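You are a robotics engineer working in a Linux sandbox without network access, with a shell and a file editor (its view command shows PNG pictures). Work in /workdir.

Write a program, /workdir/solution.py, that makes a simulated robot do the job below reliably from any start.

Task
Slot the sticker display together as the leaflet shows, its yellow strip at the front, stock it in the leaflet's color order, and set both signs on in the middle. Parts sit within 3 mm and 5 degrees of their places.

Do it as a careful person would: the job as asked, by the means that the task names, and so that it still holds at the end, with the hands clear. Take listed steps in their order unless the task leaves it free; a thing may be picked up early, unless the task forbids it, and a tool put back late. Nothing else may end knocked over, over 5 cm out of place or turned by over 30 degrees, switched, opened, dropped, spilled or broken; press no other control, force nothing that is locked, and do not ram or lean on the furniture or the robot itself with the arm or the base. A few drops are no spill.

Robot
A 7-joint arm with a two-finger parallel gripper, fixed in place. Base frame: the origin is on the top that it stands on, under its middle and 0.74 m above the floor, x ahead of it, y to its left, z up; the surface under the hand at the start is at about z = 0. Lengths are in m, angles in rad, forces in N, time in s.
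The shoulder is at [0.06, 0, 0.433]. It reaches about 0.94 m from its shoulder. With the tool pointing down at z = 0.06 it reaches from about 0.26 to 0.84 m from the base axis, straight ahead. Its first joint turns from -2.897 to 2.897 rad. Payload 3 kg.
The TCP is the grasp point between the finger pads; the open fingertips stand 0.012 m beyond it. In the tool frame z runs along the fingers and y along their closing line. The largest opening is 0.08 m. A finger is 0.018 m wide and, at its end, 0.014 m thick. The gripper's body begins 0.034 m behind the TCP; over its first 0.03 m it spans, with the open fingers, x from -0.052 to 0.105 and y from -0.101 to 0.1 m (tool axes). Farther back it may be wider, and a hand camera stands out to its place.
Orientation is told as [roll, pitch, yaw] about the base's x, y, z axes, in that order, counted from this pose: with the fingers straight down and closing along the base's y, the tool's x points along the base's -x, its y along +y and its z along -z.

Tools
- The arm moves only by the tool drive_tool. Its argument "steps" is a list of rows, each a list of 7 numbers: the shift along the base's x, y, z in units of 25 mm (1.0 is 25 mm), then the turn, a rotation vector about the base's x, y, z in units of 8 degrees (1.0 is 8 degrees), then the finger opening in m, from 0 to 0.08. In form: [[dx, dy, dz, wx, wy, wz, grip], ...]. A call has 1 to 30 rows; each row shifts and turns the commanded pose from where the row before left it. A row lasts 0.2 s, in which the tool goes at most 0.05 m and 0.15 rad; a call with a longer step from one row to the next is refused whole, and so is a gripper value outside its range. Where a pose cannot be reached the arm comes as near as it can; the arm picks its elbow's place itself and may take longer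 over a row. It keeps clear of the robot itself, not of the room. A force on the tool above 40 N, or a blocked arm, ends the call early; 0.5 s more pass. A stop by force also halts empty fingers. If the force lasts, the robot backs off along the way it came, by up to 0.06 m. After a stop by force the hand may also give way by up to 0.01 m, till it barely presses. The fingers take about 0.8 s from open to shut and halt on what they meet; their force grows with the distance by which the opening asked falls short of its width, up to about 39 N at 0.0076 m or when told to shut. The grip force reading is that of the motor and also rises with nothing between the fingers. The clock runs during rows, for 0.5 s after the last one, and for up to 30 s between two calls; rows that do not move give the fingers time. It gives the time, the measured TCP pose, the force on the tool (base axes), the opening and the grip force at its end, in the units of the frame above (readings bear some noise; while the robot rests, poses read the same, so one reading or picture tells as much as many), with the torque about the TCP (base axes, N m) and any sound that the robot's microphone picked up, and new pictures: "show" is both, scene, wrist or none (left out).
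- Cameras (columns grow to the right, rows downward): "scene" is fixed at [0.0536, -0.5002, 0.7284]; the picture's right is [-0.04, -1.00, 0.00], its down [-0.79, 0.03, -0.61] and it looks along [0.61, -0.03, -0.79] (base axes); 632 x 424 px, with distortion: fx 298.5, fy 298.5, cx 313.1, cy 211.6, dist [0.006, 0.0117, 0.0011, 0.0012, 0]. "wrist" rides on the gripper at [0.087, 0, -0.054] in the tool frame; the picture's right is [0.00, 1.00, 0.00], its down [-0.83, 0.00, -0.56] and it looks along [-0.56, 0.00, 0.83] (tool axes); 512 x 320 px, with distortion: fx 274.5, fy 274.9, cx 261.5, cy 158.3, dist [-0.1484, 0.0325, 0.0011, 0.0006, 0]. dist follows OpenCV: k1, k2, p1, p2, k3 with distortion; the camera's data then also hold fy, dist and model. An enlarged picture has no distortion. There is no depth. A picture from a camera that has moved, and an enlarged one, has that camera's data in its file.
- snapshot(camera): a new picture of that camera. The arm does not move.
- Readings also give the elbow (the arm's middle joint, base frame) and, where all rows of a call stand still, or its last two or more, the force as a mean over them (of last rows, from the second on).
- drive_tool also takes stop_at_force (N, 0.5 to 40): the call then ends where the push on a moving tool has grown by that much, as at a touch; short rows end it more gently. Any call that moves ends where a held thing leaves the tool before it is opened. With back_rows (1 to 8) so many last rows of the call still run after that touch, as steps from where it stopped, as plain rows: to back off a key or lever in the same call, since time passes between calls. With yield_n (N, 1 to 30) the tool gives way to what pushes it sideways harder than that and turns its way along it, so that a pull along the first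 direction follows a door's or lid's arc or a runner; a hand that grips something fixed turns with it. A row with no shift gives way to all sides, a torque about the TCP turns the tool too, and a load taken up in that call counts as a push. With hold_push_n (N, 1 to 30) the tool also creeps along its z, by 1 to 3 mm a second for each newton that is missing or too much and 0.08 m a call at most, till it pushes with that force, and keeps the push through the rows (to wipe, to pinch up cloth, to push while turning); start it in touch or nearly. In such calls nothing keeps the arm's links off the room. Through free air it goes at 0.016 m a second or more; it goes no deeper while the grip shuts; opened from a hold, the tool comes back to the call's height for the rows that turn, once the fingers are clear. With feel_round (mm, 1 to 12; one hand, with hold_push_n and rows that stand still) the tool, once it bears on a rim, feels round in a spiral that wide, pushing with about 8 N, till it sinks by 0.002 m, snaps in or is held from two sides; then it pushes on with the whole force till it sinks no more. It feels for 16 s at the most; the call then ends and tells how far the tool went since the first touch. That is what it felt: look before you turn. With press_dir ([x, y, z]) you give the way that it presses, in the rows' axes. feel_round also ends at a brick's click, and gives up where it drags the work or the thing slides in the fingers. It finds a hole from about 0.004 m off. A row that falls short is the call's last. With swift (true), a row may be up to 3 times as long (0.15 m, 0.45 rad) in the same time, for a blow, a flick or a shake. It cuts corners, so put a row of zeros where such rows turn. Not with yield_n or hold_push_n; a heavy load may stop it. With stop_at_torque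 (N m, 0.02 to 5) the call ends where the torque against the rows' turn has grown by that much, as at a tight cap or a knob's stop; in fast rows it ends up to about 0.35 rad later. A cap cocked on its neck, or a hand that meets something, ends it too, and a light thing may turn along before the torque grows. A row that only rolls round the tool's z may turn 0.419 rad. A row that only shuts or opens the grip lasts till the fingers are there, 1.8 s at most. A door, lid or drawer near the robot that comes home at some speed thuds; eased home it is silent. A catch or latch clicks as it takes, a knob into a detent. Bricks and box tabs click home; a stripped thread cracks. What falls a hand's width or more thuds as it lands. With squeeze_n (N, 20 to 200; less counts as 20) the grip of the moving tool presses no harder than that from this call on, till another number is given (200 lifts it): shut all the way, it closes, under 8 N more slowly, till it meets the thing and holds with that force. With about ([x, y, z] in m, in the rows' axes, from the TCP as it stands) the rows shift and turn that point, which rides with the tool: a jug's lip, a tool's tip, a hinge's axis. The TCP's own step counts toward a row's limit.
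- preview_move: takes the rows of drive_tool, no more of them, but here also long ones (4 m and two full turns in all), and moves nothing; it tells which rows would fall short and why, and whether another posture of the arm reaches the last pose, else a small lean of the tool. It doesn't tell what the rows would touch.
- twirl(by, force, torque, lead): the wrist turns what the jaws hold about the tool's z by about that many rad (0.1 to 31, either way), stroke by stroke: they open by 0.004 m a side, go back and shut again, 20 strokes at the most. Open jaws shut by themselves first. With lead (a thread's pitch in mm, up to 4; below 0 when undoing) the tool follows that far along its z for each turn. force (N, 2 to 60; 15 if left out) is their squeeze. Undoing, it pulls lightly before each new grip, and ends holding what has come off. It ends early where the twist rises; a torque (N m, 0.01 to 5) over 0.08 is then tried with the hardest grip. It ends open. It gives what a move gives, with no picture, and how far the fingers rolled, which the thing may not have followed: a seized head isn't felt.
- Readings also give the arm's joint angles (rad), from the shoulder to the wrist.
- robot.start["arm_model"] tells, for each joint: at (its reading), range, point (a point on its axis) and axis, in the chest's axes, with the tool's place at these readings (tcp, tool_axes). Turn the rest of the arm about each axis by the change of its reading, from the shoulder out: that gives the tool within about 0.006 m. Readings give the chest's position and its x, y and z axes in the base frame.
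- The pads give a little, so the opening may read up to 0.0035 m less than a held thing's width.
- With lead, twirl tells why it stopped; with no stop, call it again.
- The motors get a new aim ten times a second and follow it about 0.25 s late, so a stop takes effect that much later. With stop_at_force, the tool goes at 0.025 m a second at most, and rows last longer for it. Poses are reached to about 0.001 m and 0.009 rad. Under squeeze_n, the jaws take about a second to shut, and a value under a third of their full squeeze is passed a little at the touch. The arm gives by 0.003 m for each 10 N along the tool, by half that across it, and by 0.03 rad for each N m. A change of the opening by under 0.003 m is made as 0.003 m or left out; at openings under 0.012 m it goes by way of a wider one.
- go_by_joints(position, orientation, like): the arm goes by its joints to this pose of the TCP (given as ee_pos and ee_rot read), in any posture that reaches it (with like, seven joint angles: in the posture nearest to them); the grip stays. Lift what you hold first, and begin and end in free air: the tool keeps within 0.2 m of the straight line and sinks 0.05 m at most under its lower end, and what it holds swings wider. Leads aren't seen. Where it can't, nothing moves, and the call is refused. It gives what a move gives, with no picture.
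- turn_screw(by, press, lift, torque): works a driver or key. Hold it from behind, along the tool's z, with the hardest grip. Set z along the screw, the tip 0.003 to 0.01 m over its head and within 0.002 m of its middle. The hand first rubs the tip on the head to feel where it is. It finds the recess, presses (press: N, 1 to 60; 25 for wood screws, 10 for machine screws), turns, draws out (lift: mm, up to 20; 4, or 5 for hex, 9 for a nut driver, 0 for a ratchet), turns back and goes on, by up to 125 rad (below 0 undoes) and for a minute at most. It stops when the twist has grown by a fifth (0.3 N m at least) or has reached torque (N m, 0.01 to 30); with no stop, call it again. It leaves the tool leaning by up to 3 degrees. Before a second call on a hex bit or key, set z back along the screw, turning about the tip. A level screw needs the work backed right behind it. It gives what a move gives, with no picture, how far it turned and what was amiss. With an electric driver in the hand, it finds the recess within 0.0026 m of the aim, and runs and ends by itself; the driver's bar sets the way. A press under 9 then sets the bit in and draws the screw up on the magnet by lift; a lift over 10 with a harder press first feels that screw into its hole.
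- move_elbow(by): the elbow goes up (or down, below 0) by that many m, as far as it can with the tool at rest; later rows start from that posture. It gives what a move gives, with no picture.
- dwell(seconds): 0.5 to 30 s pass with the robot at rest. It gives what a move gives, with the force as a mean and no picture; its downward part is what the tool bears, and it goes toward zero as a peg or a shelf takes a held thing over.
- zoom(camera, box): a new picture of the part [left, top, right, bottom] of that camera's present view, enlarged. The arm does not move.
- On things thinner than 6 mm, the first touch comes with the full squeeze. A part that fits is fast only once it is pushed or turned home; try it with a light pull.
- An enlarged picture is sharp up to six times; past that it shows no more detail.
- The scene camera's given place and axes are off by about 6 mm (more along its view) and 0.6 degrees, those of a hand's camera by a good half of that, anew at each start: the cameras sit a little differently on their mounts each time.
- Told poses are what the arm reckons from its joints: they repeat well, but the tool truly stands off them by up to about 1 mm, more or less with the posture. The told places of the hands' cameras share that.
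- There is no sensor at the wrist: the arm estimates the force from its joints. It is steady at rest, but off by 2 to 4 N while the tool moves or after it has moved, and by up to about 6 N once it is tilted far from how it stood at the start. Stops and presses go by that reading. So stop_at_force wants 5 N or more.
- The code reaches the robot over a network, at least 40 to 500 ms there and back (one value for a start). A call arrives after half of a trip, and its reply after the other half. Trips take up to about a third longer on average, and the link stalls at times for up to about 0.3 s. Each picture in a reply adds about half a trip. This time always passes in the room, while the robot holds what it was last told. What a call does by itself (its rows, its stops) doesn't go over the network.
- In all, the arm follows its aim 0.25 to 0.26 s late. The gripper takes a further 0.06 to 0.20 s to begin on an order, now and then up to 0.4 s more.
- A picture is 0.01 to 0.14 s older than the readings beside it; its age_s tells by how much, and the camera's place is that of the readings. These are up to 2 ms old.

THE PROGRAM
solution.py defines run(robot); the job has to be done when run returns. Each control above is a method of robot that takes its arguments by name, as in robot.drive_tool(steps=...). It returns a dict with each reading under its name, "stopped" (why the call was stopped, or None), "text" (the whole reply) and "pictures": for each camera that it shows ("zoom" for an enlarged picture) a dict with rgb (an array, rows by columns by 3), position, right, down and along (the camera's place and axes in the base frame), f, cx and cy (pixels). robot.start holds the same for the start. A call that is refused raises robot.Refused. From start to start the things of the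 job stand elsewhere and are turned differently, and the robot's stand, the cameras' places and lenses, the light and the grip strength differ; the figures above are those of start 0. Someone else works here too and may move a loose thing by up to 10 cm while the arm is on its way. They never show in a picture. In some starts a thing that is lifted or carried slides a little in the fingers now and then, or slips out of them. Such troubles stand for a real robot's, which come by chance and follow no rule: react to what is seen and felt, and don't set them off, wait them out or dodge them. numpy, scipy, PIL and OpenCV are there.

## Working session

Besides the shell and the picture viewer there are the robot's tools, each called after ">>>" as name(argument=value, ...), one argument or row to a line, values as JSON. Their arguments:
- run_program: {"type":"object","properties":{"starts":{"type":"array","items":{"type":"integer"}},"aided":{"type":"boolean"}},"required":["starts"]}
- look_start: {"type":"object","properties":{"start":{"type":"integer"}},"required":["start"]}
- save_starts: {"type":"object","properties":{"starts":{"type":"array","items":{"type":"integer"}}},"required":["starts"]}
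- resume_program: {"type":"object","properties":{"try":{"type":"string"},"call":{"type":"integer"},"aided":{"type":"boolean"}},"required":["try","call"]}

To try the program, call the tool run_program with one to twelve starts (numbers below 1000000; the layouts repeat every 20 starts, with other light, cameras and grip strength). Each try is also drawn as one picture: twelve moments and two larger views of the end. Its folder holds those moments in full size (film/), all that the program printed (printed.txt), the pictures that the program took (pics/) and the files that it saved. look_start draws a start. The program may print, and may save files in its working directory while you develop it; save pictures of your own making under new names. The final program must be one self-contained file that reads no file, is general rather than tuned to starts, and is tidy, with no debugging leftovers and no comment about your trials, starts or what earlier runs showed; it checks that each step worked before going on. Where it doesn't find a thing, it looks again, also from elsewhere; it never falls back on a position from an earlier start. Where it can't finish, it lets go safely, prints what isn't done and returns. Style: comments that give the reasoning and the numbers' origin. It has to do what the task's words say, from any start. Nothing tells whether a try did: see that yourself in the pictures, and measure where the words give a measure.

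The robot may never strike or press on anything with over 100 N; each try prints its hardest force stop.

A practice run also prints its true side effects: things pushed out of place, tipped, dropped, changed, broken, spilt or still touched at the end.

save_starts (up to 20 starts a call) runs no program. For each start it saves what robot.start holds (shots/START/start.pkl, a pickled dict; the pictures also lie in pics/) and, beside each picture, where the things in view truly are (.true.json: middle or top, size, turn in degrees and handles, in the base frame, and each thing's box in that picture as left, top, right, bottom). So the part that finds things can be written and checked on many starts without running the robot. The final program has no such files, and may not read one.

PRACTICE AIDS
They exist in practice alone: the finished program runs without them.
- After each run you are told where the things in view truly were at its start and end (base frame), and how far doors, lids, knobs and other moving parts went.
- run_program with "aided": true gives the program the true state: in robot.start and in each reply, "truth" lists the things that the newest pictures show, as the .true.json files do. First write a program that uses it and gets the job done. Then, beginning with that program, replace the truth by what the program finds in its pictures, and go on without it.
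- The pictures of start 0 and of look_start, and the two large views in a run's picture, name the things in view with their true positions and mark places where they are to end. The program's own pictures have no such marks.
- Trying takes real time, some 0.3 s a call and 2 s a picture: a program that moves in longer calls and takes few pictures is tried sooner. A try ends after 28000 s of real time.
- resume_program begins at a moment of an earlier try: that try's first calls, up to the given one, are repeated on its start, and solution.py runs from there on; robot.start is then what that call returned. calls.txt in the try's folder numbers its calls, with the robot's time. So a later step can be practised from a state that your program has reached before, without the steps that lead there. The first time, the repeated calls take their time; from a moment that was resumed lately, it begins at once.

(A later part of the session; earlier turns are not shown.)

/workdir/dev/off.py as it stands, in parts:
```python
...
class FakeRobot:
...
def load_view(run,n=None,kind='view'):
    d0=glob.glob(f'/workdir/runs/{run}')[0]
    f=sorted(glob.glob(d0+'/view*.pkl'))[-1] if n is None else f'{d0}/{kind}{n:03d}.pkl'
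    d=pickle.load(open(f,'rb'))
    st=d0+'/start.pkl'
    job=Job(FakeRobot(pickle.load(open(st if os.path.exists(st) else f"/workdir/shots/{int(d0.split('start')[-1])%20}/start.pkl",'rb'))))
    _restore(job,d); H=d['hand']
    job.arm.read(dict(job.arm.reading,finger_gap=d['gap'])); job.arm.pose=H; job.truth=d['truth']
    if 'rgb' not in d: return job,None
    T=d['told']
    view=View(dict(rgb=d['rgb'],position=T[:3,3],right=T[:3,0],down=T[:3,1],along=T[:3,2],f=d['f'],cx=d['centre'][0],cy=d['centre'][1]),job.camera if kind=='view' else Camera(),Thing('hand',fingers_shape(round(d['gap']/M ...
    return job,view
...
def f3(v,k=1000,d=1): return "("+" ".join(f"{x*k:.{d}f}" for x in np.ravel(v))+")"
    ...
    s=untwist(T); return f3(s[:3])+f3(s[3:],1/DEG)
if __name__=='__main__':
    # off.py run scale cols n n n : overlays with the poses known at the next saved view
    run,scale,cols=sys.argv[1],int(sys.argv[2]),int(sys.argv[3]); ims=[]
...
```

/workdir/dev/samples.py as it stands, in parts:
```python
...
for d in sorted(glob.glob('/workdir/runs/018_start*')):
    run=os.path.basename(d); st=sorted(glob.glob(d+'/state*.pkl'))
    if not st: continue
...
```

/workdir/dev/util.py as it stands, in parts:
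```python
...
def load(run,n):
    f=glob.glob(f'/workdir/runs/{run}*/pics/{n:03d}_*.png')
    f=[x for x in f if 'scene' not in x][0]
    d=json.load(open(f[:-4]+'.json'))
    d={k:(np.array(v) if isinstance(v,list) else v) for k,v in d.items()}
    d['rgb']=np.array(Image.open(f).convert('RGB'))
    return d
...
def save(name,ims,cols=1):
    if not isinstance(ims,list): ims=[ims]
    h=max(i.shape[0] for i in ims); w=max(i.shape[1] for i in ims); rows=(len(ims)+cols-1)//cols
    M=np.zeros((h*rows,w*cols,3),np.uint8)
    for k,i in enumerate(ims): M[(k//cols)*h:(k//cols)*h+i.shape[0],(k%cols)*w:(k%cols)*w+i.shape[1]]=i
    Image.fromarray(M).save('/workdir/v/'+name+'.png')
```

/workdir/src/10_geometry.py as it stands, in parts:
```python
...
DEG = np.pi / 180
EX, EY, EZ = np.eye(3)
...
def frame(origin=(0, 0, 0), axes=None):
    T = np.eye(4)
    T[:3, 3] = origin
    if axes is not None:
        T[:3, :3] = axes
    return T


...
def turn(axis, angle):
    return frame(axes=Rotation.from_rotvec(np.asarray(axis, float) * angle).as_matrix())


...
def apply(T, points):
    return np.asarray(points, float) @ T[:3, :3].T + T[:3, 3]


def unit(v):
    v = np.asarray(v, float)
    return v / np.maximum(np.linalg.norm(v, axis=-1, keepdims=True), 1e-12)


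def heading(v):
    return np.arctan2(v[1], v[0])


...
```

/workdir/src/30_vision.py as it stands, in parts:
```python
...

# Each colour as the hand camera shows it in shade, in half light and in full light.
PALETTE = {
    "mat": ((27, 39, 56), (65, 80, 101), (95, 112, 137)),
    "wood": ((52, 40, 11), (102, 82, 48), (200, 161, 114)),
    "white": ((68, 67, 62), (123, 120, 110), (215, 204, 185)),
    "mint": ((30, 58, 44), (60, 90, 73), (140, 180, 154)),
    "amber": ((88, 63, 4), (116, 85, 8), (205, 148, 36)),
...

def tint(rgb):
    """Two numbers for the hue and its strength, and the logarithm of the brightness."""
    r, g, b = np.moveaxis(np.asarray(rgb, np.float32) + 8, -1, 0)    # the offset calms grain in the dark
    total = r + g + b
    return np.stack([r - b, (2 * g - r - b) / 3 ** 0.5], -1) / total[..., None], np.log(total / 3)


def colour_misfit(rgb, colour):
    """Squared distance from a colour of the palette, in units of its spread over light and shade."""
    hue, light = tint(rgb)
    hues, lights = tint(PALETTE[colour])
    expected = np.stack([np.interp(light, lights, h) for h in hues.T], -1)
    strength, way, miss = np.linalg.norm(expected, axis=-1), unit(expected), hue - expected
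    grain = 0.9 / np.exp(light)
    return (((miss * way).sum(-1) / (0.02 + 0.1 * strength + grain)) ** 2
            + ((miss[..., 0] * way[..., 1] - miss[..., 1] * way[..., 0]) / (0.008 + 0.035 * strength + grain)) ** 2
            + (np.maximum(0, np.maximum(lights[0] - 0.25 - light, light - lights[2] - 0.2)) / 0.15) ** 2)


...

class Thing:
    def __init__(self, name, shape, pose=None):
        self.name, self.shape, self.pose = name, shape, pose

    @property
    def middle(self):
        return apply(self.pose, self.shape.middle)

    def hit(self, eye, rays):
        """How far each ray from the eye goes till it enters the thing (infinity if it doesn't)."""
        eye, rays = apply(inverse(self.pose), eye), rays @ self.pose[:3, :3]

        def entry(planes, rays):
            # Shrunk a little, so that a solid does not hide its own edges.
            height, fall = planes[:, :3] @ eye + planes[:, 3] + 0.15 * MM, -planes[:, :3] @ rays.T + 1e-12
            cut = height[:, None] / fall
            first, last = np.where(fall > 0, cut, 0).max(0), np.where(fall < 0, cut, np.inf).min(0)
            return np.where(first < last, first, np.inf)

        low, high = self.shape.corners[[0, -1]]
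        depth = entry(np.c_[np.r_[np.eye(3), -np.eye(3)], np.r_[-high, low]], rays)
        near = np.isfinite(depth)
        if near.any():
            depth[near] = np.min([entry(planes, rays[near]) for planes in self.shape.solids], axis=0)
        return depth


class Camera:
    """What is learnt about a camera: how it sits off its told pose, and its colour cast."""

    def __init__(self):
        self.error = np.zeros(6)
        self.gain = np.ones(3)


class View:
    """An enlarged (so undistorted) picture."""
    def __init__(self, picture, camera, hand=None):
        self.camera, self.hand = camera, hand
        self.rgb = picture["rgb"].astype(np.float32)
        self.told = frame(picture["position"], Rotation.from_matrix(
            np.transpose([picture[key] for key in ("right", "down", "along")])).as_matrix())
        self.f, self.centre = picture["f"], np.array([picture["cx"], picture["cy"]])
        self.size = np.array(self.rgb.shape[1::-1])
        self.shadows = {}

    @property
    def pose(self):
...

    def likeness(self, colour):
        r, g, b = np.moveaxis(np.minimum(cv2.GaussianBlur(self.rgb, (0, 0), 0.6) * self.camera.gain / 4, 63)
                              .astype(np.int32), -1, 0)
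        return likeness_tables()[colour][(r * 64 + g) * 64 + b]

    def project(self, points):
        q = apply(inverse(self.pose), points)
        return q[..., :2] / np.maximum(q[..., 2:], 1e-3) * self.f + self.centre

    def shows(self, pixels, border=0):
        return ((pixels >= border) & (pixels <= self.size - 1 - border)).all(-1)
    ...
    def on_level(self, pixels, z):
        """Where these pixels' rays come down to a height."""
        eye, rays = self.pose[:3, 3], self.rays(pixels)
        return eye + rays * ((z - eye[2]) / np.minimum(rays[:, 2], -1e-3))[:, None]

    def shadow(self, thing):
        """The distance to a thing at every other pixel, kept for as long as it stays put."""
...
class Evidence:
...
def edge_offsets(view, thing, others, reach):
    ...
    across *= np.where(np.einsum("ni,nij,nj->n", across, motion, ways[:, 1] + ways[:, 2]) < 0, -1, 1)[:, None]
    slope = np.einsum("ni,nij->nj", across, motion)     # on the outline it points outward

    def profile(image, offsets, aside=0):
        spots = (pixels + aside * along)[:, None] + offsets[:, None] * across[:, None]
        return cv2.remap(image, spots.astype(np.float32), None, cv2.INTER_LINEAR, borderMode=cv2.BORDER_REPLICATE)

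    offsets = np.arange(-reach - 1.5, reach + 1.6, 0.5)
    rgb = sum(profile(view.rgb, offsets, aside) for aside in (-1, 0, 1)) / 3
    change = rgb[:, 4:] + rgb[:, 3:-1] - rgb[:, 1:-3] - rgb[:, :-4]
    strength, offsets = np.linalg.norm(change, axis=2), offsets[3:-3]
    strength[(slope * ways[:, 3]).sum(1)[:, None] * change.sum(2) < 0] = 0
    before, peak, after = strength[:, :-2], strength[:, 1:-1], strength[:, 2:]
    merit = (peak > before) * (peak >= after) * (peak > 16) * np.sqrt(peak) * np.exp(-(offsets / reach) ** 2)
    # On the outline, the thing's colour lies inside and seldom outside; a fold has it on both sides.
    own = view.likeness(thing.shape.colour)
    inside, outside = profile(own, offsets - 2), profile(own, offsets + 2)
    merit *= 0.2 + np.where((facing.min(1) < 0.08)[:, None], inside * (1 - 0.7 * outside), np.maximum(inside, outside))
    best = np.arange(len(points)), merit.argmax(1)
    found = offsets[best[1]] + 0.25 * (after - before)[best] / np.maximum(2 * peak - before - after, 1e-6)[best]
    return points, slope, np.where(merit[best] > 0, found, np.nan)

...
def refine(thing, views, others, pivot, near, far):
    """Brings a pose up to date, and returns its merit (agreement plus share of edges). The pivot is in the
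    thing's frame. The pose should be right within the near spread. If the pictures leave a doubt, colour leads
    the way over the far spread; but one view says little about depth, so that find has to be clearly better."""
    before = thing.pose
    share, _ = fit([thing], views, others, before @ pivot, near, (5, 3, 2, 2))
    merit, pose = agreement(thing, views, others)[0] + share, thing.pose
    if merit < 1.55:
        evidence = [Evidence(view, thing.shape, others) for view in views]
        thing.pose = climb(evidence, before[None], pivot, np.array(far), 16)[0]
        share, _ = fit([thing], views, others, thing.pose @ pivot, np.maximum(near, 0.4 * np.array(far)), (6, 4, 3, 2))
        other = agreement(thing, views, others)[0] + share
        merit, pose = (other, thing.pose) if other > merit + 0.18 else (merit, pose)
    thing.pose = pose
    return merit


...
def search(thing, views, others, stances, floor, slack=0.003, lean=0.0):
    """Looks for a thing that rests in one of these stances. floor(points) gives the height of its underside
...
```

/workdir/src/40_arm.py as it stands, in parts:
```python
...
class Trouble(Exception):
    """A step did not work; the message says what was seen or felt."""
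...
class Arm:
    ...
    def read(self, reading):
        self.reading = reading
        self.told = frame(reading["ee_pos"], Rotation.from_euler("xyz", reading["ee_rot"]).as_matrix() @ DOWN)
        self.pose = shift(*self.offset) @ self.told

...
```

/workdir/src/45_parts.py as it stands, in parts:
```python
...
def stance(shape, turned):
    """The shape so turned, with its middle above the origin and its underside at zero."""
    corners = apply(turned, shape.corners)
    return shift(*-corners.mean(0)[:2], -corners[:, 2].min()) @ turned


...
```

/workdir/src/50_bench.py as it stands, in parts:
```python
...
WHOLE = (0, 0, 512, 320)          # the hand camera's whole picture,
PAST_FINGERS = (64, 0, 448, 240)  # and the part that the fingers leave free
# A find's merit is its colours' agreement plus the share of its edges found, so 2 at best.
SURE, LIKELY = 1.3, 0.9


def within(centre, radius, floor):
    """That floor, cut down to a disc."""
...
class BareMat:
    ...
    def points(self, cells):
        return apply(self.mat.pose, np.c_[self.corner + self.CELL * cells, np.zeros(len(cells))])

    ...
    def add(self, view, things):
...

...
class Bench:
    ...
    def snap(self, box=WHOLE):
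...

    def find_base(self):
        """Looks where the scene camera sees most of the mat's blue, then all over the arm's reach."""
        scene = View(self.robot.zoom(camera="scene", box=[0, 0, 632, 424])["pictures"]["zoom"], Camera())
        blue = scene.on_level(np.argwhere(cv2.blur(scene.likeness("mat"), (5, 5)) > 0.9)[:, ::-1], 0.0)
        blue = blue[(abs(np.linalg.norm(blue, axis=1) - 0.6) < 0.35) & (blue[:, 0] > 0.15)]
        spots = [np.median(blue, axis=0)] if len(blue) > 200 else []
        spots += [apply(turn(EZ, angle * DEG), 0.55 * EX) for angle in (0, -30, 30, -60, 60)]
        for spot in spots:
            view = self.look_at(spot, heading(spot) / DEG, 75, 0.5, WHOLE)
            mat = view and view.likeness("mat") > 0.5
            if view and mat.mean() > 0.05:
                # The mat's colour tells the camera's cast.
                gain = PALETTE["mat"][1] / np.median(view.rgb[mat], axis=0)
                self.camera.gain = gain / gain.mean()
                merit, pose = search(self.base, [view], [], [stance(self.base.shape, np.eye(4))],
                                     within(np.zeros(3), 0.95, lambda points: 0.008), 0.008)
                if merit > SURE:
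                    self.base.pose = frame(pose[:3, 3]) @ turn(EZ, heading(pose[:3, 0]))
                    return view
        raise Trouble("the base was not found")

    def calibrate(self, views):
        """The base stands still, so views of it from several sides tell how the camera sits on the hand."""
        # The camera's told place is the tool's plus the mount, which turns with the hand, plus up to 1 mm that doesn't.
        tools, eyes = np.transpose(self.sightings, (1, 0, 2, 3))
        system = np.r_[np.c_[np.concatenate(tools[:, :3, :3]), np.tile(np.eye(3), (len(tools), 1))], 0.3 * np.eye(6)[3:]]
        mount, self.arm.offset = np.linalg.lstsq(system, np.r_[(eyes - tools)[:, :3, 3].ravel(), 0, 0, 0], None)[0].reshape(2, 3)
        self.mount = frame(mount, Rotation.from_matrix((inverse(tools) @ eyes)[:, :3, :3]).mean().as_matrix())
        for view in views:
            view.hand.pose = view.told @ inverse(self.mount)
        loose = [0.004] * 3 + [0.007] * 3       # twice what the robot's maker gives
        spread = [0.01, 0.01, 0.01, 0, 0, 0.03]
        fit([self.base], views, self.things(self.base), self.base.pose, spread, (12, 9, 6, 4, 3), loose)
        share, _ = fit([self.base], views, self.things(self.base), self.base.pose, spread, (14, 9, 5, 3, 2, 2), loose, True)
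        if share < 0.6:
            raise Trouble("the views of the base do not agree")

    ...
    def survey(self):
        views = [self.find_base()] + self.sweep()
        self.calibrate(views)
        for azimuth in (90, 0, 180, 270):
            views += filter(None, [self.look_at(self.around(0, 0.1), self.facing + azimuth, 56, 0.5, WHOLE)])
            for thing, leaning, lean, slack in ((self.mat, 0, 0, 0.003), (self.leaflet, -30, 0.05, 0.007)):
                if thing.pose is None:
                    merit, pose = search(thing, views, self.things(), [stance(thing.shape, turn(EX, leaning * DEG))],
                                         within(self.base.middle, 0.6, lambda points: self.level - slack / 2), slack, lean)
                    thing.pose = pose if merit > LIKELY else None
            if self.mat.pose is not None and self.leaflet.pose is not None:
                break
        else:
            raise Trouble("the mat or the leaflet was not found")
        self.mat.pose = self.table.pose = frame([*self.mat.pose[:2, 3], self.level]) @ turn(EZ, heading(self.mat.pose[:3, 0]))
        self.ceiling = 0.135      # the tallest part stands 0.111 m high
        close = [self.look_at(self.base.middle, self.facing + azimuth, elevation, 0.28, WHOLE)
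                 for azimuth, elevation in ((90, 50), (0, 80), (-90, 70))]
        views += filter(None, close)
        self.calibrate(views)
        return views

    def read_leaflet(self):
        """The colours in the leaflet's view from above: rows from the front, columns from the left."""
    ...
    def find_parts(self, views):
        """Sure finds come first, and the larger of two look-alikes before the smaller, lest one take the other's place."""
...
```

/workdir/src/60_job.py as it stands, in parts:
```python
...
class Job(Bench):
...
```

View /workdir/v/a.png

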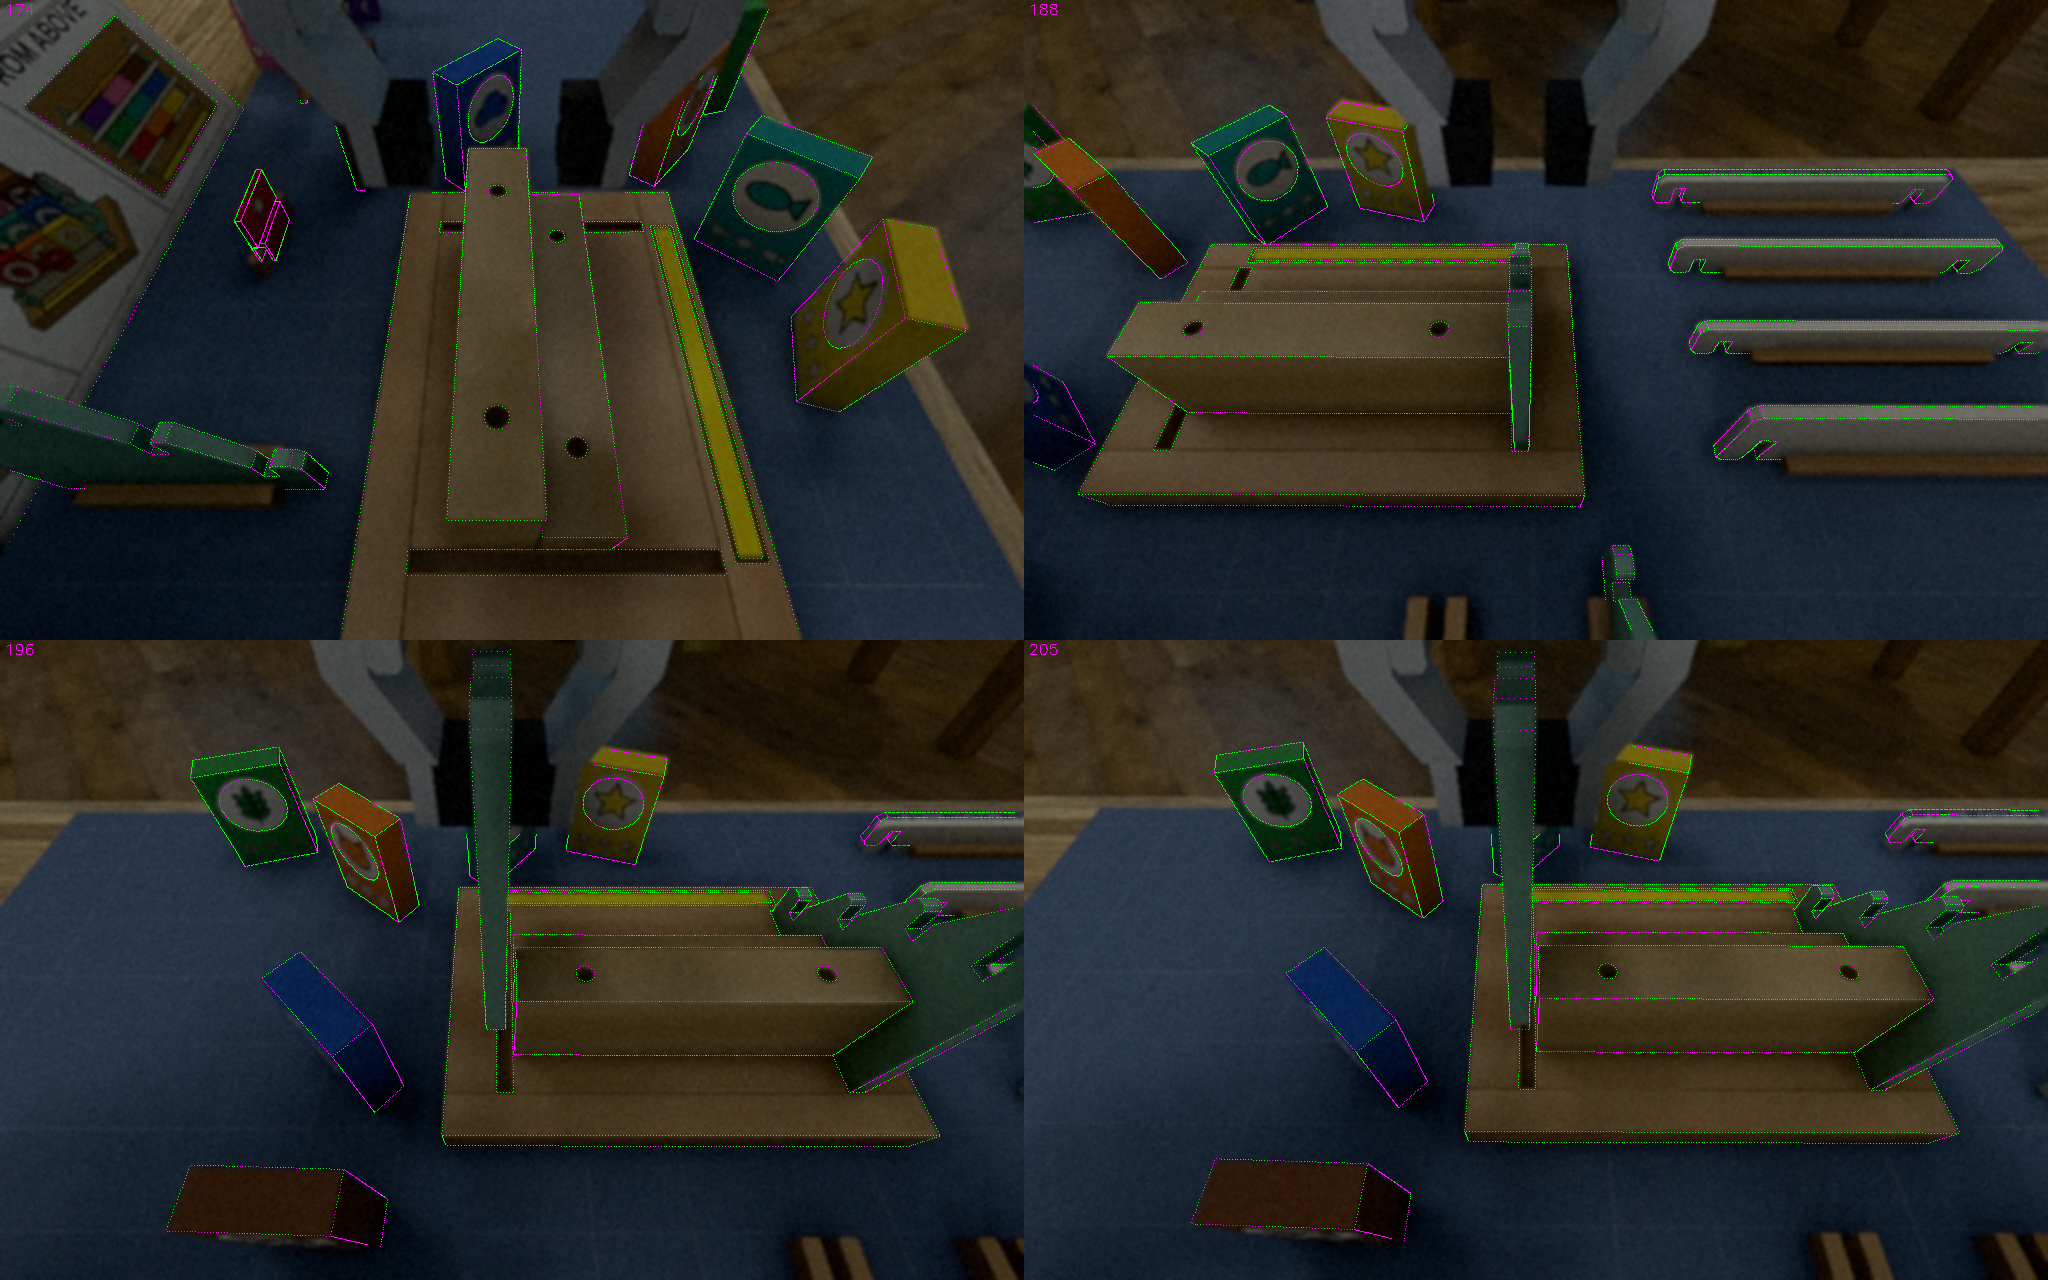

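```bash
cd /workdir && cat > /tmp/b.py <<'E'
exec(open('/workdir/dev/off.py').read().split("if __name__")[0])
S=pickle.load(open('/workdir/dev/samples.pkl','rb'))
allv={}
for run,o in S.items():
    m=lambda name,paint:np.median(o['v'][(o['name']==name)&(o['paint']==paint)&(o['n']<=o['n0'])&((o['v'][:,0]>0.4))][:,1:4],axis=0)
    gm=m('mat','mat')/(65,82,105); gb=m('base','wood')/(168,134,92); gl=m('leaflet','white')/(156,156,150)
    print(run[-2:],gm.round(2),(gb/gm).round(2),(gl/gm).round(2))
    g=np.sqrt(gm*gb); o['g']=g
    for c in PALETTE:
        k=(o['paint']==c)&(o['v'][:,1:4].max(1)<250)&((o['name']!='leaflet')|(c=='white'))
        if run[-2:]=='55' and c in('brown','orange'): continue
        allv.setdefault(c,[]).append(o['v'][k,1:4]/g)
for c,L in allv.items():
    v=np.concatenate(L); hue,light=tint(v)
    good=colour_misfit(v,c)<25
    v=v[good]; light=light[good]
    qs=np.quantile(light,[0.01,0.1,0.35,0.65,0.9,0.99])
    print(c,len(v),'%.2f'%good.mean(),[tuple(int(x) for x in np.median(v[np.argsort(abs(light-q))[:max(30,len(v)//60)]],axis=0)) for q in qs])
pickle.dump(S,open('/workdir/dev/samples.pkl','wb'))
import json
for t in json.load(open(glob.glob('/workdir/shots/0/pics/*scene.true.json')[0]))[:20] if isinstance(json.load(open(glob.glob('/workdir/shots/0/pics/*scene.true.json')[0])),list) else []: print(t['name'],t.get('centre'),t.get('size'))
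E
python /tmp/b.py
```

```text
40 [0.98 0.99 1.01] [1.01 1.01 1.  ] [0.97 0.98 0.98]
42 [1.14 1.18 1.18] [0.99 1.   1.06] [0.9  0.92 0.91]
43 [0.96 1.01 1.09] [1.06 1.01 0.99] [1.01 0.99 0.95]
45 [0.86 0.87 0.9 ] [1.07 1.04 1.01] [1.01 1.   0.99]
47 [0.86 0.9  0.87] [1.03 1.   0.94] [1.02 1.02 1.03]
50 [1.06 1.07 1.05] [0.94 0.94 0.91] [0.93 0.96 0.97]
51 [0.49 0.53 0.57] [1.13 1.04 0.95] [1.04 1.01 0.95]
53 [1.04 1.   0.98] [0.99 0.98 0.96] [1.07 1.06 1.06]
54 [1.35 1.24 1.18] [0.94 0.98 1.01] [0.98 1.02 1.04]
55 [1.49 1.55 1.54] [1.01 1.   1.02] [1.05 1.03 1.02]
57 [0.84 0.86 0.89] [1.15 1.08 1.03] [1.11 1.06 1.  ]
mat 20636 1.00 [(21, 37, 54), (37, 54, 74), (55, 72, 95), (69, 88, 113), (80, 99, 126), (88, 108, 136)]
wood 32489 1.00 [(39, 28, 3), (66, 52, 24), (115, 92, 55), (158, 126, 84), (181, 147, 102), (199, 164, 116)]
white 24018 0.95 [(54, 49, 34), (88, 88, 78), (112, 111, 101), (142, 140, 131), (164, 165, 159), (190, 187, 173)]
mint 10358 0.97 [(16, 43, 28), (31, 59, 45), (46, 77, 63), (64, 93, 76), (93, 130, 113), (113, 153, 136)]
amber 4319 1.00 [(61, 42, 1), (88, 65, 3), (107, 82, 7), (119, 91, 10), (128, 99, 12), (141, 108, 17)]
red 9454 1.00 [(42, 0, 0), (61, 2, 1), (90, 6, 3), (133, 24, 17), (173, 37, 31), (191, 41, 36)]
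orange 5332 1.00 [(69, 34, 0), (95, 49, 1), (132, 68, 6), (176, 95, 21), (214, 114, 25), (234, 126, 29)]
yellow 5611 1.00 [(77, 65, 1), (101, 86, 1), (135, 115, 7), (183, 154, 20), (215, 181, 27), (229, 194, 34)]
green 6918 1.00 [(1, 39, 4), (3, 53, 11), (9, 77, 22), (35, 115, 42), (47, 130, 55), (56, 136, 64)]
teal 4741 1.00 [(0, 39, 37), (1, 55, 54), (2, 73, 72), (13, 105, 101), (21, 132, 126), (28, 144, 138)]
blue 6531 1.00 [(0, 11, 37), (1, 22, 60), (3, 40, 94), (22, 66, 137), (35, 80, 157), (40, 88, 171)]
purple 5777 1.00 [(17, 1, 40), (34, 4, 57), (47, 11, 77), (82, 41, 115), (101, 56, 141), (111, 63, 151)]
pink 5048 0.98 [(70, 20, 43), (91, 35, 61), (115, 55, 79), (188, 109, 137), (211, 126, 157), (233, 136, 169)]
brown 4640 1.00 [(23, 6, 0), (40, 18, 2), (55, 28, 4), (93, 54, 26), (101, 63, 33), (110, 67, 37)]
```

```bash
cd /workdir && cat > /tmp/b.py <<'E'
exec(open('/workdir/dev/off.py').read().split("if __name__")[0])
S=pickle.load(open('/workdir/dev/samples.pkl','rb'))
allv={}
for run,o in S.items():
    m=lambda name,paint:np.median(o['v'][(o['name']==name)&(o['paint']==paint)&(o['n']<=o['n0'])&((o['v'][:,0]>0.4))][:,1:4],axis=0)
    g=(m('mat','mat')/(65,82,105)*m('base','wood')/(170,135,92)*m('leaflet','white')/(156,156,150))**(1/3); o['g']=g
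    for c in PALETTE:
        k=(o['paint']==c)&(o['v'][:,1:4].max(1)<250)&((o['name']!='leaflet')|(c=='white'))
        if run[-2:]=='55' and c in('brown','orange'): continue
        allv.setdefault(c,[]).append(o['v'][k,1:4]/g)
for c,L in allv.items():
    v=np.concatenate(L); hue,light=tint(v)
    good=colour_misfit(v,c)<25
    v=v[good]; light=light[good]
    lo,hi=np.quantile(light,[0.02,0.99]); qs=np.linspace(lo,hi,4)
    print(f'    "{c}":',tuple(tuple(int(x) for x in np.median(v[np.argsort(abs(light-q))[:max(60,len(v)//30)]],axis=0).round()) for q in qs),end=',\n')
pickle.dump(S,open('/workdir/dev/samples.pkl','wb'))
import json
j=json.load(open(glob.glob('/workdir/shots/0/pics/*scene.true.json')[0])); j=j if isinstance(j,list) else j['things']
for t in j: print(t['name'],t.get('centre'),t.get('size'))
for r in sorted(glob.glob('/workdir/runs/018*')):
    d=pickle.load(open(r+'/view005.pkl','rb')); im=d['rgb'].astype(np.float32)
    print(r[-2:],'noise %.1f'%(1.48*np.median(abs(im-cv2.blur(im,(3,3))))),end='; ')
E
python /tmp/b.py
```

```text
    "mat": ((26, 42, 61), (40, 57, 78), (62, 79, 103), (88, 108, 137)),
    "wood": ((47, 35, 6), (72, 57, 27), (121, 97, 61), (199, 163, 115)),
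    "white": ((68, 65, 52), (89, 88, 78), (132, 130, 119), (188, 184, 172)),
    "mint": ((20, 48, 32), (38, 69, 55), (73, 102, 84), (111, 150, 133)),
    "amber": ((74, 52, 2), (90, 67, 4), (115, 88, 8), (137, 105, 16)),
    "red": ((46, 1, 1), (84, 5, 3), (127, 21, 14), (190, 43, 38)),
    "orange": ((79, 39, 1), (115, 59, 3), (165, 87, 13), (232, 123, 30)),
    "yellow": ((84, 70, 1), (120, 100, 3), (165, 142, 16), (229, 192, 33)),
    "green": ((2, 42, 5), (6, 67, 17), (27, 99, 33), (57, 140, 66)),
    "teal": ((1, 44, 42), (2, 66, 66), (11, 100, 96), (28, 144, 138)),
    "blue": ((1, 16, 46), (2, 31, 74), (14, 54, 116), (43, 89, 170)),
    "purple": ((22, 2, 44), (43, 7, 68), (70, 30, 100), (110, 63, 151)),
    "pink": ((76, 23, 48), (106, 48, 74), (158, 88, 112), (233, 136, 169)),
    "brown": ((27, 9, 1), (46, 23, 3), (76, 40, 14), (108, 67, 39)),
low step [0.301, -0.219, 0.021] [0.142, 0.024, 0.024]
high step [0.262, -0.191, 0.033] [0.142, 0.024, 0.048]
stepped side [0.38, -0.112, 0.06] [0.006, 0.1, 0.102]
stepped side [0.426, -0.066, 0.06] [0.006, 0.1, 0.102]
slotted rail [0.463, -0.393, 0.02] [0.179, 0.005, 0.022]
slotted rail [0.424, -0.354, 0.02] [0.179, 0.005, 0.022]
slotted rail [0.385, -0.315, 0.02] [0.179, 0.005, 0.022]
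back panel [0.346, -0.276, 0.032] [0.179, 0.005, 0.046]
red sticker box [0.717, 0.03, 0.041] [0.046, 0.017, 0.064]
orange sticker box [0.675, -0.158, 0.041] [0.046, 0.017, 0.064]
yellow sticker box [0.878, 0.017, 0.041] [0.046, 0.017, 0.064]
green sticker box [0.583, -0.278, 0.041] [0.046, 0.017, 0.064]
teal sticker box [0.865, 0.087, 0.041] [0.046, 0.017, 0.064]
blue sticker box [0.774, -0.063, 0.041] [0.046, 0.017, 0.064]
purple sticker box [0.803, -0.107, 0.041] [0.046, 0.017, 0.064]
pink sticker box [0.643, 0.208, 0.041] [0.046, 0.017, 0.064]
40 noise 2.1; 41 noise 2.3; 42 noise 1.6; 43 noise 2.0; 45 noise 2.5; 47 noise 1.5; Traceback (most recent call last):
  File "/tmp/b.py", line 22, in <module>
    d=pickle.load(open(r+'/view005.pkl','rb')); im=d['rgb'].astype(np.float32)
                  ~~~~^^^^^^^^^^^^^^^^^^^^^^^
FileNotFoundError: [Errno 2] No such file or directory: '/workdir/runs/018_start50/view005.pkl'
```

```bash
cd /workdir && cp -r src /tmp/src_018 && python - <<'E'
import re
p='src/30_vision.py'; s=open(p).read()
a=s.index('# Each colour as the hand camera'); b=s.index('def tint')
s=s[:a]+'''# Each colour from deep shade to full light, as a camera of average gain shows it.
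PALETTE = {
    "mat": ((26, 42, 61), (40, 57, 78), (62, 79, 103), (88, 108, 137)),
    "wood": ((47, 35, 6), (72, 57, 27), (121, 97, 61), (199, 163, 115)),
    "white": ((68, 66, 56), (89, 88, 78), (132, 130, 121), (205, 202, 190)),
    "mint": ((20, 48, 32), (38, 69, 55), (73, 102, 84), (122, 162, 142)),
    "amber": ((74, 52, 2), (115, 88, 8), (137, 105, 16), (180, 137, 30)),
    "red": ((46, 1, 1), (84, 5, 3), (127, 21, 14), (190, 43, 38)),
    "orange": ((79, 39, 1), (115, 59, 3), (165, 87, 13), (232, 123, 30)),
    "yellow": ((84, 70, 1), (120, 100, 3), (165, 142, 16), (229, 192, 33)),
    "green": ((2, 42, 5), (6, 67, 17), (27, 99, 33), (57, 140, 66)),
    "teal": ((1, 44, 42), (2, 66, 66), (11, 100, 96), (28, 144, 138)),
    "blue": ((1, 16, 46), (2, 31, 74), (14, 54, 116), (43, 89, 170)),
    "purple": ((22, 2, 44), (43, 7, 68), (70, 30, 100), (110, 63, 151)),
    "pink": ((76, 23, 48), (106, 48, 74), (158, 88, 112), (233, 136, 169)),
    "brown": ((27, 9, 1), (46, 23, 3), (76, 40, 14), (108, 67, 39)),
}


'''+s[b:]
a=s.index('def colour_misfit'); b=s.index('class Thing')
s=s[:a]+'''def colour_misfit(rgb, colour, gain):
    """Squared distance from a colour of the palette, in units of its spread over light and shade."""
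    hue, light = tint(rgb / gain)
    shades = np.concatenate([np.linspace(*pair, 4) for pair in itertools.pairwise(PALETTE[colour])])
    hues, lights = tint(np.minimum(shades, 255 / gain))     # a bright camera cuts off the strongest channel
    expected = np.stack([np.interp(light, lights, h) for h in hues.T], -1)
    strength, way, miss = np.linalg.norm(expected, axis=-1), unit(expected), hue - expected
    grain = 0.9 / np.exp(light) / np.sqrt(gain.mean())
    along, across = (miss * way).sum(-1), miss[..., 0] * way[..., 1] - miss[..., 1] * way[..., 0]
    beyond = np.maximum(0, np.maximum(lights[0] - light, light - lights[-1]) - 0.12)
    return ((along / (0.02 + 0.1 * strength + grain)) ** 2 + (across / (0.008 + 0.035 * strength + grain)) ** 2
            + (beyond / 0.12) ** 2)


@functools.cache
def likeness_tables(gain):
    """How well each colour fits, beside the best one (0 to 1), for 64 levels of red, green and blue.
    The levels go by the square root, so they are finer in the dark."""
    rgb = (np.indices((64, 64, 64), np.float32).reshape(3, -1).T + 0.5) ** 2 / 16
    misfits = {colour: colour_misfit(rgb, colour, np.float32(gain)) for colour in PALETTE}
    best = np.minimum(np.min(list(misfits.values()), axis=0), 12)
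    return {colour: (1 / (1 + np.exp(np.minimum(misfit - best - 3, 30)))).astype(np.float32)
            for colour, misfit in misfits.items()}


'''+s[b:]
s=s.replace('''how it sits off its told pose, and its colour cast."""''','''how it sits off its told pose, and the gain of its red, green and blue."""''')
s=s.replace('''        self.shadows = {}

    @property''','''        r, g, b = np.moveaxis((4 * np.sqrt(cv2.GaussianBlur(self.rgb, (0, 0), 0.6))).astype(np.int32), -1, 0)
        self.levels = (r * 64 + g) * 64 + b
        self.shadows = {}

    @property''')
a=s.index('    def likeness(self'); b=s.index('    def project')
s=s[:a]+'''    def likeness(self, colour):
        return likeness_tables(tuple(self.camera.gain))[colour][self.levels]

    def bluest(self):
        """The pixels of the largest blue patch. That is the mat, whatever the camera's gain."""
        blue = -cv2.blur(tint(self.rgb)[0][..., 0], (5, 5))
        _, patches = cv2.connectedComponents((blue > max(0.01, 0.35 * np.quantile(blue, 0.98))).astype(np.uint8))
        return patches == 1 + np.bincount(patches.ravel(), minlength=2)[1:].argmax()

'''+s[b:]
s=s.replace('''    rgb = sum(profile(view.rgb, offsets, aside) for aside in (-1, 0, 1)) / 3
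''','''    rgb = sum(profile(view.rgb, offsets, aside) for aside in (-2, -1, 0, 1, 2)) / (5 * view.camera.gain)
''')
s=s.replace("(peak > 16)","(peak > 14)")
open(p,'w').write(s)

p='src/50_bench.py'; s=open(p).read()
a=s.index('    def find_base'); b=s.index('    def calibrate')
s=s[:a]+'''    def find_base(self):
        """Looks where the scene camera sees the mat, then all over the arm's reach."""
        scene = View(self.robot.zoom(camera="scene", box=[0, 0, 632, 424])["pictures"]["zoom"], Camera())
        blue = scene.on_level(np.argwhere(scene.bluest())[:, ::-1], 0.0)
        blue = blue[(abs(np.linalg.norm(blue, axis=1) - 0.6) < 0.35) & (blue[:, 0] > 0.15)]
        spots = [np.median(blue, axis=0)] if len(blue) > 200 else []
        spots += [apply(turn(EZ, angle * DEG), 0.55 * EX) for angle in (0, -30, 30, -60, 60)]
        for spot in spots:
            view = self.look_at(spot, heading(spot) / DEG, 75, 0.5, WHOLE)
            if view and view.bluest().mean() > 0.05:
                self.camera.gain = np.median(view.rgb[view.bluest()], axis=0) / USUAL["mat"]
                # The table and the floor are wooden, too, so the search keeps to the mat.
                sides = ConvexHull(view.on_level(np.argwhere(view.bluest())[:, ::-1], 0.0)[:, :2]).equations
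                merit, pose = search(self.base, [view], [], [stance(self.base.shape, np.eye(4))], lambda points: np.where(
                    (points[..., :2] @ sides[:, :2].T + sides[:, 2] < 0).all(-1), 0.008, np.nan), 0.008)
                if merit > SURE:
                    self.base.pose = frame(pose[:3, 3]) @ turn(EZ, heading(pose[:3, 0]))
                    return view
        raise Trouble("the base was not found")

    def balance(self, views):
        """The three large things serve as a colour chart."""
        gains = []
        for thing in (self.mat, self.base, self.leaflet):
            colour = thing.shape.colour
            shown = np.median(np.concatenate([
                view.rgb[::2, ::2][np.isfinite(view.shadow(thing)) & (view.likeness(colour)[::2, ::2] > 0.5)]
                for view in views]), axis=0)
            gains.append(np.where(shown < 245, shown / USUAL[colour], self.camera.gain))     # or it is cut off
        self.camera.gain = np.mean(gains, axis=0)

'''+s[b:]
s=s.replace('''SURE, LIKELY = 1.3, 0.9
''','''SURE, LIKELY = 1.3, 0.9
# The median colours of the mat, the base and the leaflet, in the palette's terms.
USUAL = {"mat": (65, 82, 105), "wood": (170, 135, 92), "white": (156, 156, 150)}
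''')
s=s.replace('''        self.ceiling = 0.135 ''','''        self.balance(views)
        self.ceiling = 0.135 ''')
open(p,'w').write(s)
E
cat > dev/replay.py <<'E'
# replays the survey of a run on its saved views
exec(open('/workdir/dev/off.py').read().split("if __name__")[0])
def replay(run,upto='all'):
    d0=f'/workdir/runs/{run}'; st=sorted(glob.glob(d0+'/state*.pkl')); n0=int(st[0][-7:-4]) if st else 99
    D=[pickle.load(open(f,'rb')) for f in sorted(glob.glob(d0+'/view*.pkl')) if int(f[-7:-4])<=n0]
    start=pickle.load(open(d0+'/start.pkl','rb')); robot=FakeRobot(start); job=Job(robot); cur={}
    def zoom(camera,box):
        if camera=='scene': return dict(pictures=dict(zoom=start['pictures']['scene']))
        d=cur['d']; T=d['told']
        return dict(pictures=dict(zoom=dict(rgb=d['rgb'],position=T[:3,3],right=T[:3,0],down=T[:3,1],along=T[:3,2],f=d['f'],cx=d['centre'][0],cy=d['centre'][1])))
    robot.zoom=zoom; used=set(); truth={}
    def look_at(point,azimuth,elevation,distance,box=PAST_FINGERS):
        f=274*512/(box[2]-box[0]); eye=point-distance*np.array([np.cos(azimuth*DEG)*np.cos(elevation*DEG),np.sin(azimuth*DEG)*np.cos(elevation*DEG),-np.sin(elevation*DEG)])
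        c=[i for i,d in enumerate(D) if i not in used and abs(d['f']/f-1)<0.14]
        if not c: return None
        i=c[0]; used.add(i); cur['d']=D[i]; job.arm.read(dict(start,**D[i]['reading'])); return job.snap(box)
    job.look_at=look_at
    for L in [start.get('truth',[])]+[d['truth'] for d in D]:
        for t in (L if isinstance(L,list) else L.get('things',[])):
            if 'centre' in t: truth[(t['name'],)+tuple(np.round(t['centre'],2))]=t
    job.truth=list(truth.values()); job.by={t.name:t for t in job.parts}
    job.views=[job.find_base()] if upto=='base' else job.survey()
    if upto=='all': job.find_parts(job.views); job.order=job.read_leaflet()
    return job
def errors(job):
    out={}
    for part in job.parts:
        key={'side':'side','rail':'rail','box':part.name.split()[0]}.get(part.name.split()[1],part.name.split()[0])
        L=[t for t in job.truth if key in t['name']]
        if part.pose is None: out[part.name]=None
        elif L:
            t=min(L,key=lambda t:np.linalg.norm(t['centre']-part.middle)); out[part.name]=np.r_[job.base.pose[:3,:3].T@(t['centre']-part.middle)*1000,t.get('tilt',0)-np.arccos(np.clip(part.pose[2,2],-1,1))/DEG]
    return out
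if __name__=='__main__':
    for d in sorted(sum([glob.glob('/workdir/runs/'+p) for p in sys.argv[1:]],[])):
        run=os.path.basename(d); t=time.time()
        try: job=replay(run)
        except Trouble as e: print(run,e); continue
        E=errors(job); V=np.array([e for e in E.values() if e is not None])
        print(run,job.camera.gain.round(2),'med',np.median(V,0)[:3].round(1),'rms',np.sqrt((V**2).mean(0))[:3].round(1),[(k,None if e is None else tuple(int(x) for x in e.round())) for k,e in E.items() if e is None or abs(e).max()>3],'t %.0f'%(time.time()-t),flush=True)
E
cat > /tmp/a.py <<'E'
exec(open('/workdir/dev/replay.py').read().split("if __name__=='__main__':\n    for")[0])
for d in sorted(glob.glob('/workdir/runs/018*')):
    run=os.path.basename(d); t=time.time()
    job=replay(run,'base'); g0=job.camera.gain; 
    if run[-2:]=='41': print(run,g0,f3(job.base.middle),len(job.sightings)); continue
    job=replay(run,'survey'); views=job.views
    sh=[]
    for thing in (job.mat,job.base,job.leaflet):
        sh.append(np.median(np.concatenate([view.rgb[::2, ::2][np.isfinite(view.shadow(thing)) & (view.likeness(thing.shape.colour)[::2, ::2] > 0.5)] for view in views[:7]]), axis=0))
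    g=pickle.load(open('/workdir/dev/samples.pkl','rb'))[run]['g']
    print(run[-2:],(g0/g).round(2),(job.camera.gain/g).round(2),[tuple(int(x) for x in (s/g).round()) for s in sh],'t %.0f'%(time.time()-t),flush=True)
E
python /tmp/a.py
```

```text
Traceback (most recent call last):
  File "/tmp/a.py", line 4, in <module>
    job=replay(run,'base'); g0=job.camera.gain;
  File "<string>", line 22, in replay
  File "<string>", line 1277, in find_base
Trouble: the base was not found
```

```bash
cd /workdir && cat > /tmp/c.py <<'E'
exec(open('/workdir/dev/off.py').read().split("if __name__")[0])
ims=[]
for run in ('018_start40','018_start41','018_start51'):
    job,view=load_view(run,3); m=view.bluest(); job.camera.gain=np.median(view.rgb[m], axis=0) / USUAL["mat"]; print(m.mean(),job.camera.gain)
    for a in (m,view.likeness('wood'),view.likeness('yellow')): ims.append(np.ascontiguousarray(np.repeat((a*255).astype(np.uint8)[::-1,::-1,None],3,2)))
    sides = ConvexHull(view.on_level(np.argwhere(view.bluest())[:, ::-1], 0.0)[:, :2]).equations
    print(search(job.base, [view], [], [stance(job.base.shape, np.eye(4))], lambda points: np.where((points[..., :2] @ sides[:, :2].T + sides[:, 2] < 0).all(-1), 0.008, np.nan), 0.008))
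save('a',ims,3)
E
python /tmp/c.py
```

```text
0.228753662109375 [0.89230769 0.91463415 0.92380952]
(np.float64(1.837586625789664), array([[ 7.09494409e-01, -7.04710234e-01, -1.08176789e-03,
         5.55717724e-01],
       [ 7.04710977e-01,  7.09494249e-01,  5.91769169e-04,
        -1.30153655e-01],
       [ 3.50482305e-04, -1.18219062e-03,  9.99999240e-01,
         2.99471356e-02],
       [ 0.00000000e+00,  0.00000000e+00,  0.00000000e+00,
         1.00000000e+00]]))
0.18289794921875 [1.70769231 1.45121951 1.2952381 ]
(np.float64(1.6729702415225103), array([[ 7.08001266e-01, -7.06211139e-01, -1.86187027e-04,
         6.26198660e-01],
       [ 7.06211160e-01,  7.08001264e-01,  8.87837419e-05,
        -5.75766369e-02],
       [ 6.91205828e-05, -1.94346358e-04,  9.99999979e-01,
         2.63750202e-02],
       [ 0.00000000e+00,  0.00000000e+00,  0.00000000e+00,
         1.00000000e+00]]))
0.21014404296875 [0.44615385 0.5        0.53333333]
(np.float64(1.6132651559241356), array([[ 7.10544712e-01, -7.03651749e-01, -6.54214121e-04,
         6.26375253e-01],
       [ 7.03652039e-01,  7.10544579e-01,  4.57386561e-04,
        -1.31615278e-01],
       [ 1.43007444e-04, -7.85332702e-04,  9.99999681e-01,
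         1.91792095e-02],
       [ 0.00000000e+00,  0.00000000e+00,  0.00000000e+00,
         1.00000000e+00]]))
```

View /workdir/v/a.png

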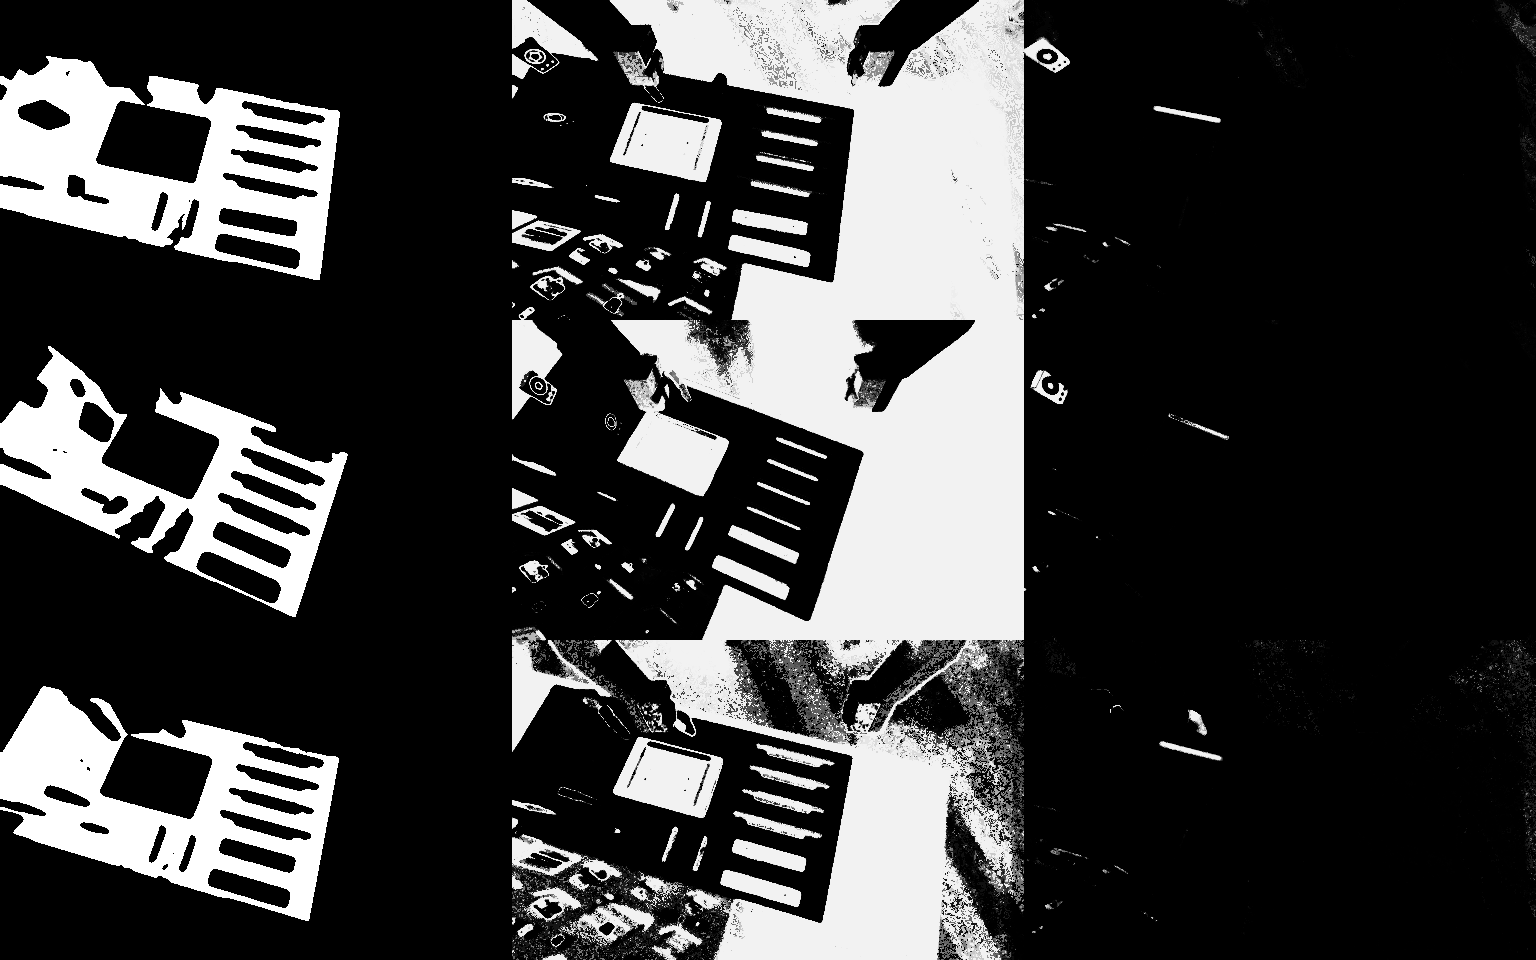

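```bash
cd /workdir && python - <<'E'
import pickle,glob
for f in sorted(glob.glob('/workdir/runs/018_start40/view0[0-3]*.pkl')):
    d=pickle.load(open(f,'rb')); print(f[-7:-4],round(d['f']),d['rgb'].shape,end='; ')
E
```

```text
003 230 (320, 512, 3); 005 230 (320, 512, 3); 007 321 (320, 512, 3); 009 321 (320, 512, 3); 011 321 (320, 512, 3); 013 321 (320, 512, 3); 015 321 (320, 512, 3); 017 230 (320, 512, 3); 019 230 (320, 512, 3); 021 230 (320, 512, 3); 023 230 (320, 512, 3); 026 703 (320, 512, 3); 028 230 (320, 512, 3); 034 230 (320, 512, 3); 
```

```bash
cd /workdir && python - <<'E'
p='dev/replay.py'; s=open(p).read()
s=s.replace("f=274*512/(box[2]-box[0]);","f={512:230,384:321,192:703}[box[2]-box[0]];")
s=s.replace("i=c[0];","i=min(c,key=lambda i:np.linalg.norm(D[i]['told'][:3,3]-eye)) if used and box==WHOLE and job.base.pose is not None else c[0];")
open(p,'w').write(s)
E
python /tmp/a.py
```

```text
40 [0.92 0.93 0.92] [0.96 0.96 0.96] [(64, 80, 103), (168, 134, 91), (143, 143, 136)] t 5
018_start41 [1.70769231 1.45121951 1.2952381 ] (626.2 -57.6 17.4) 1
42 [0.92 0.92 0.91] [0.99 0.98 0.98] [(67, 82, 103), (176, 140, 99), (139, 140, 132)] t 5
43 [0.91 0.95 0.97] [0.97 0.98 0.97] [(63, 81, 105), (172, 133, 90), (146, 146, 137)] t 5
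45 [0.95 0.96 0.98] [0.98 0.98 0.98] [(64, 80, 103), (174, 138, 93), (148, 148, 142)] t 5
47 [0.93 0.95 0.98] [0.96 0.96 0.96] [(61, 78, 101), (166, 129, 85), (149, 151, 146)] t 5
50 [1.04 1.03 1.03] [0.97 0.97 0.96] [(66, 83, 106), (168, 133, 87), (142, 144, 140)] t 5
51 [0.86 0.93 0.97] [0.95 0.95 0.95] [(58, 78, 103), (176, 133, 87), (139, 139, 132)] t 5
53 [0.85 0.88 0.88] [0.98 0.98 0.97] [(64, 81, 104), (162, 129, 87), (152, 153, 146)] t 5
54 [1.04 1.02 1.  ] [0.96 0.96 0.95] [(64, 79, 100), (161, 130, 90), (149, 151, 142)] t 5
55 [0.79 0.84 0.87] [0.91 0.99 0.99] [(62, 79, 102), (168, 134, 93), (158, 156, 149)] t 5
57 [0.88 0.92 0.96] [0.99 0.99 0.98] [(60, 78, 103), (178, 138, 93), (153, 150, 141)] t 5
```

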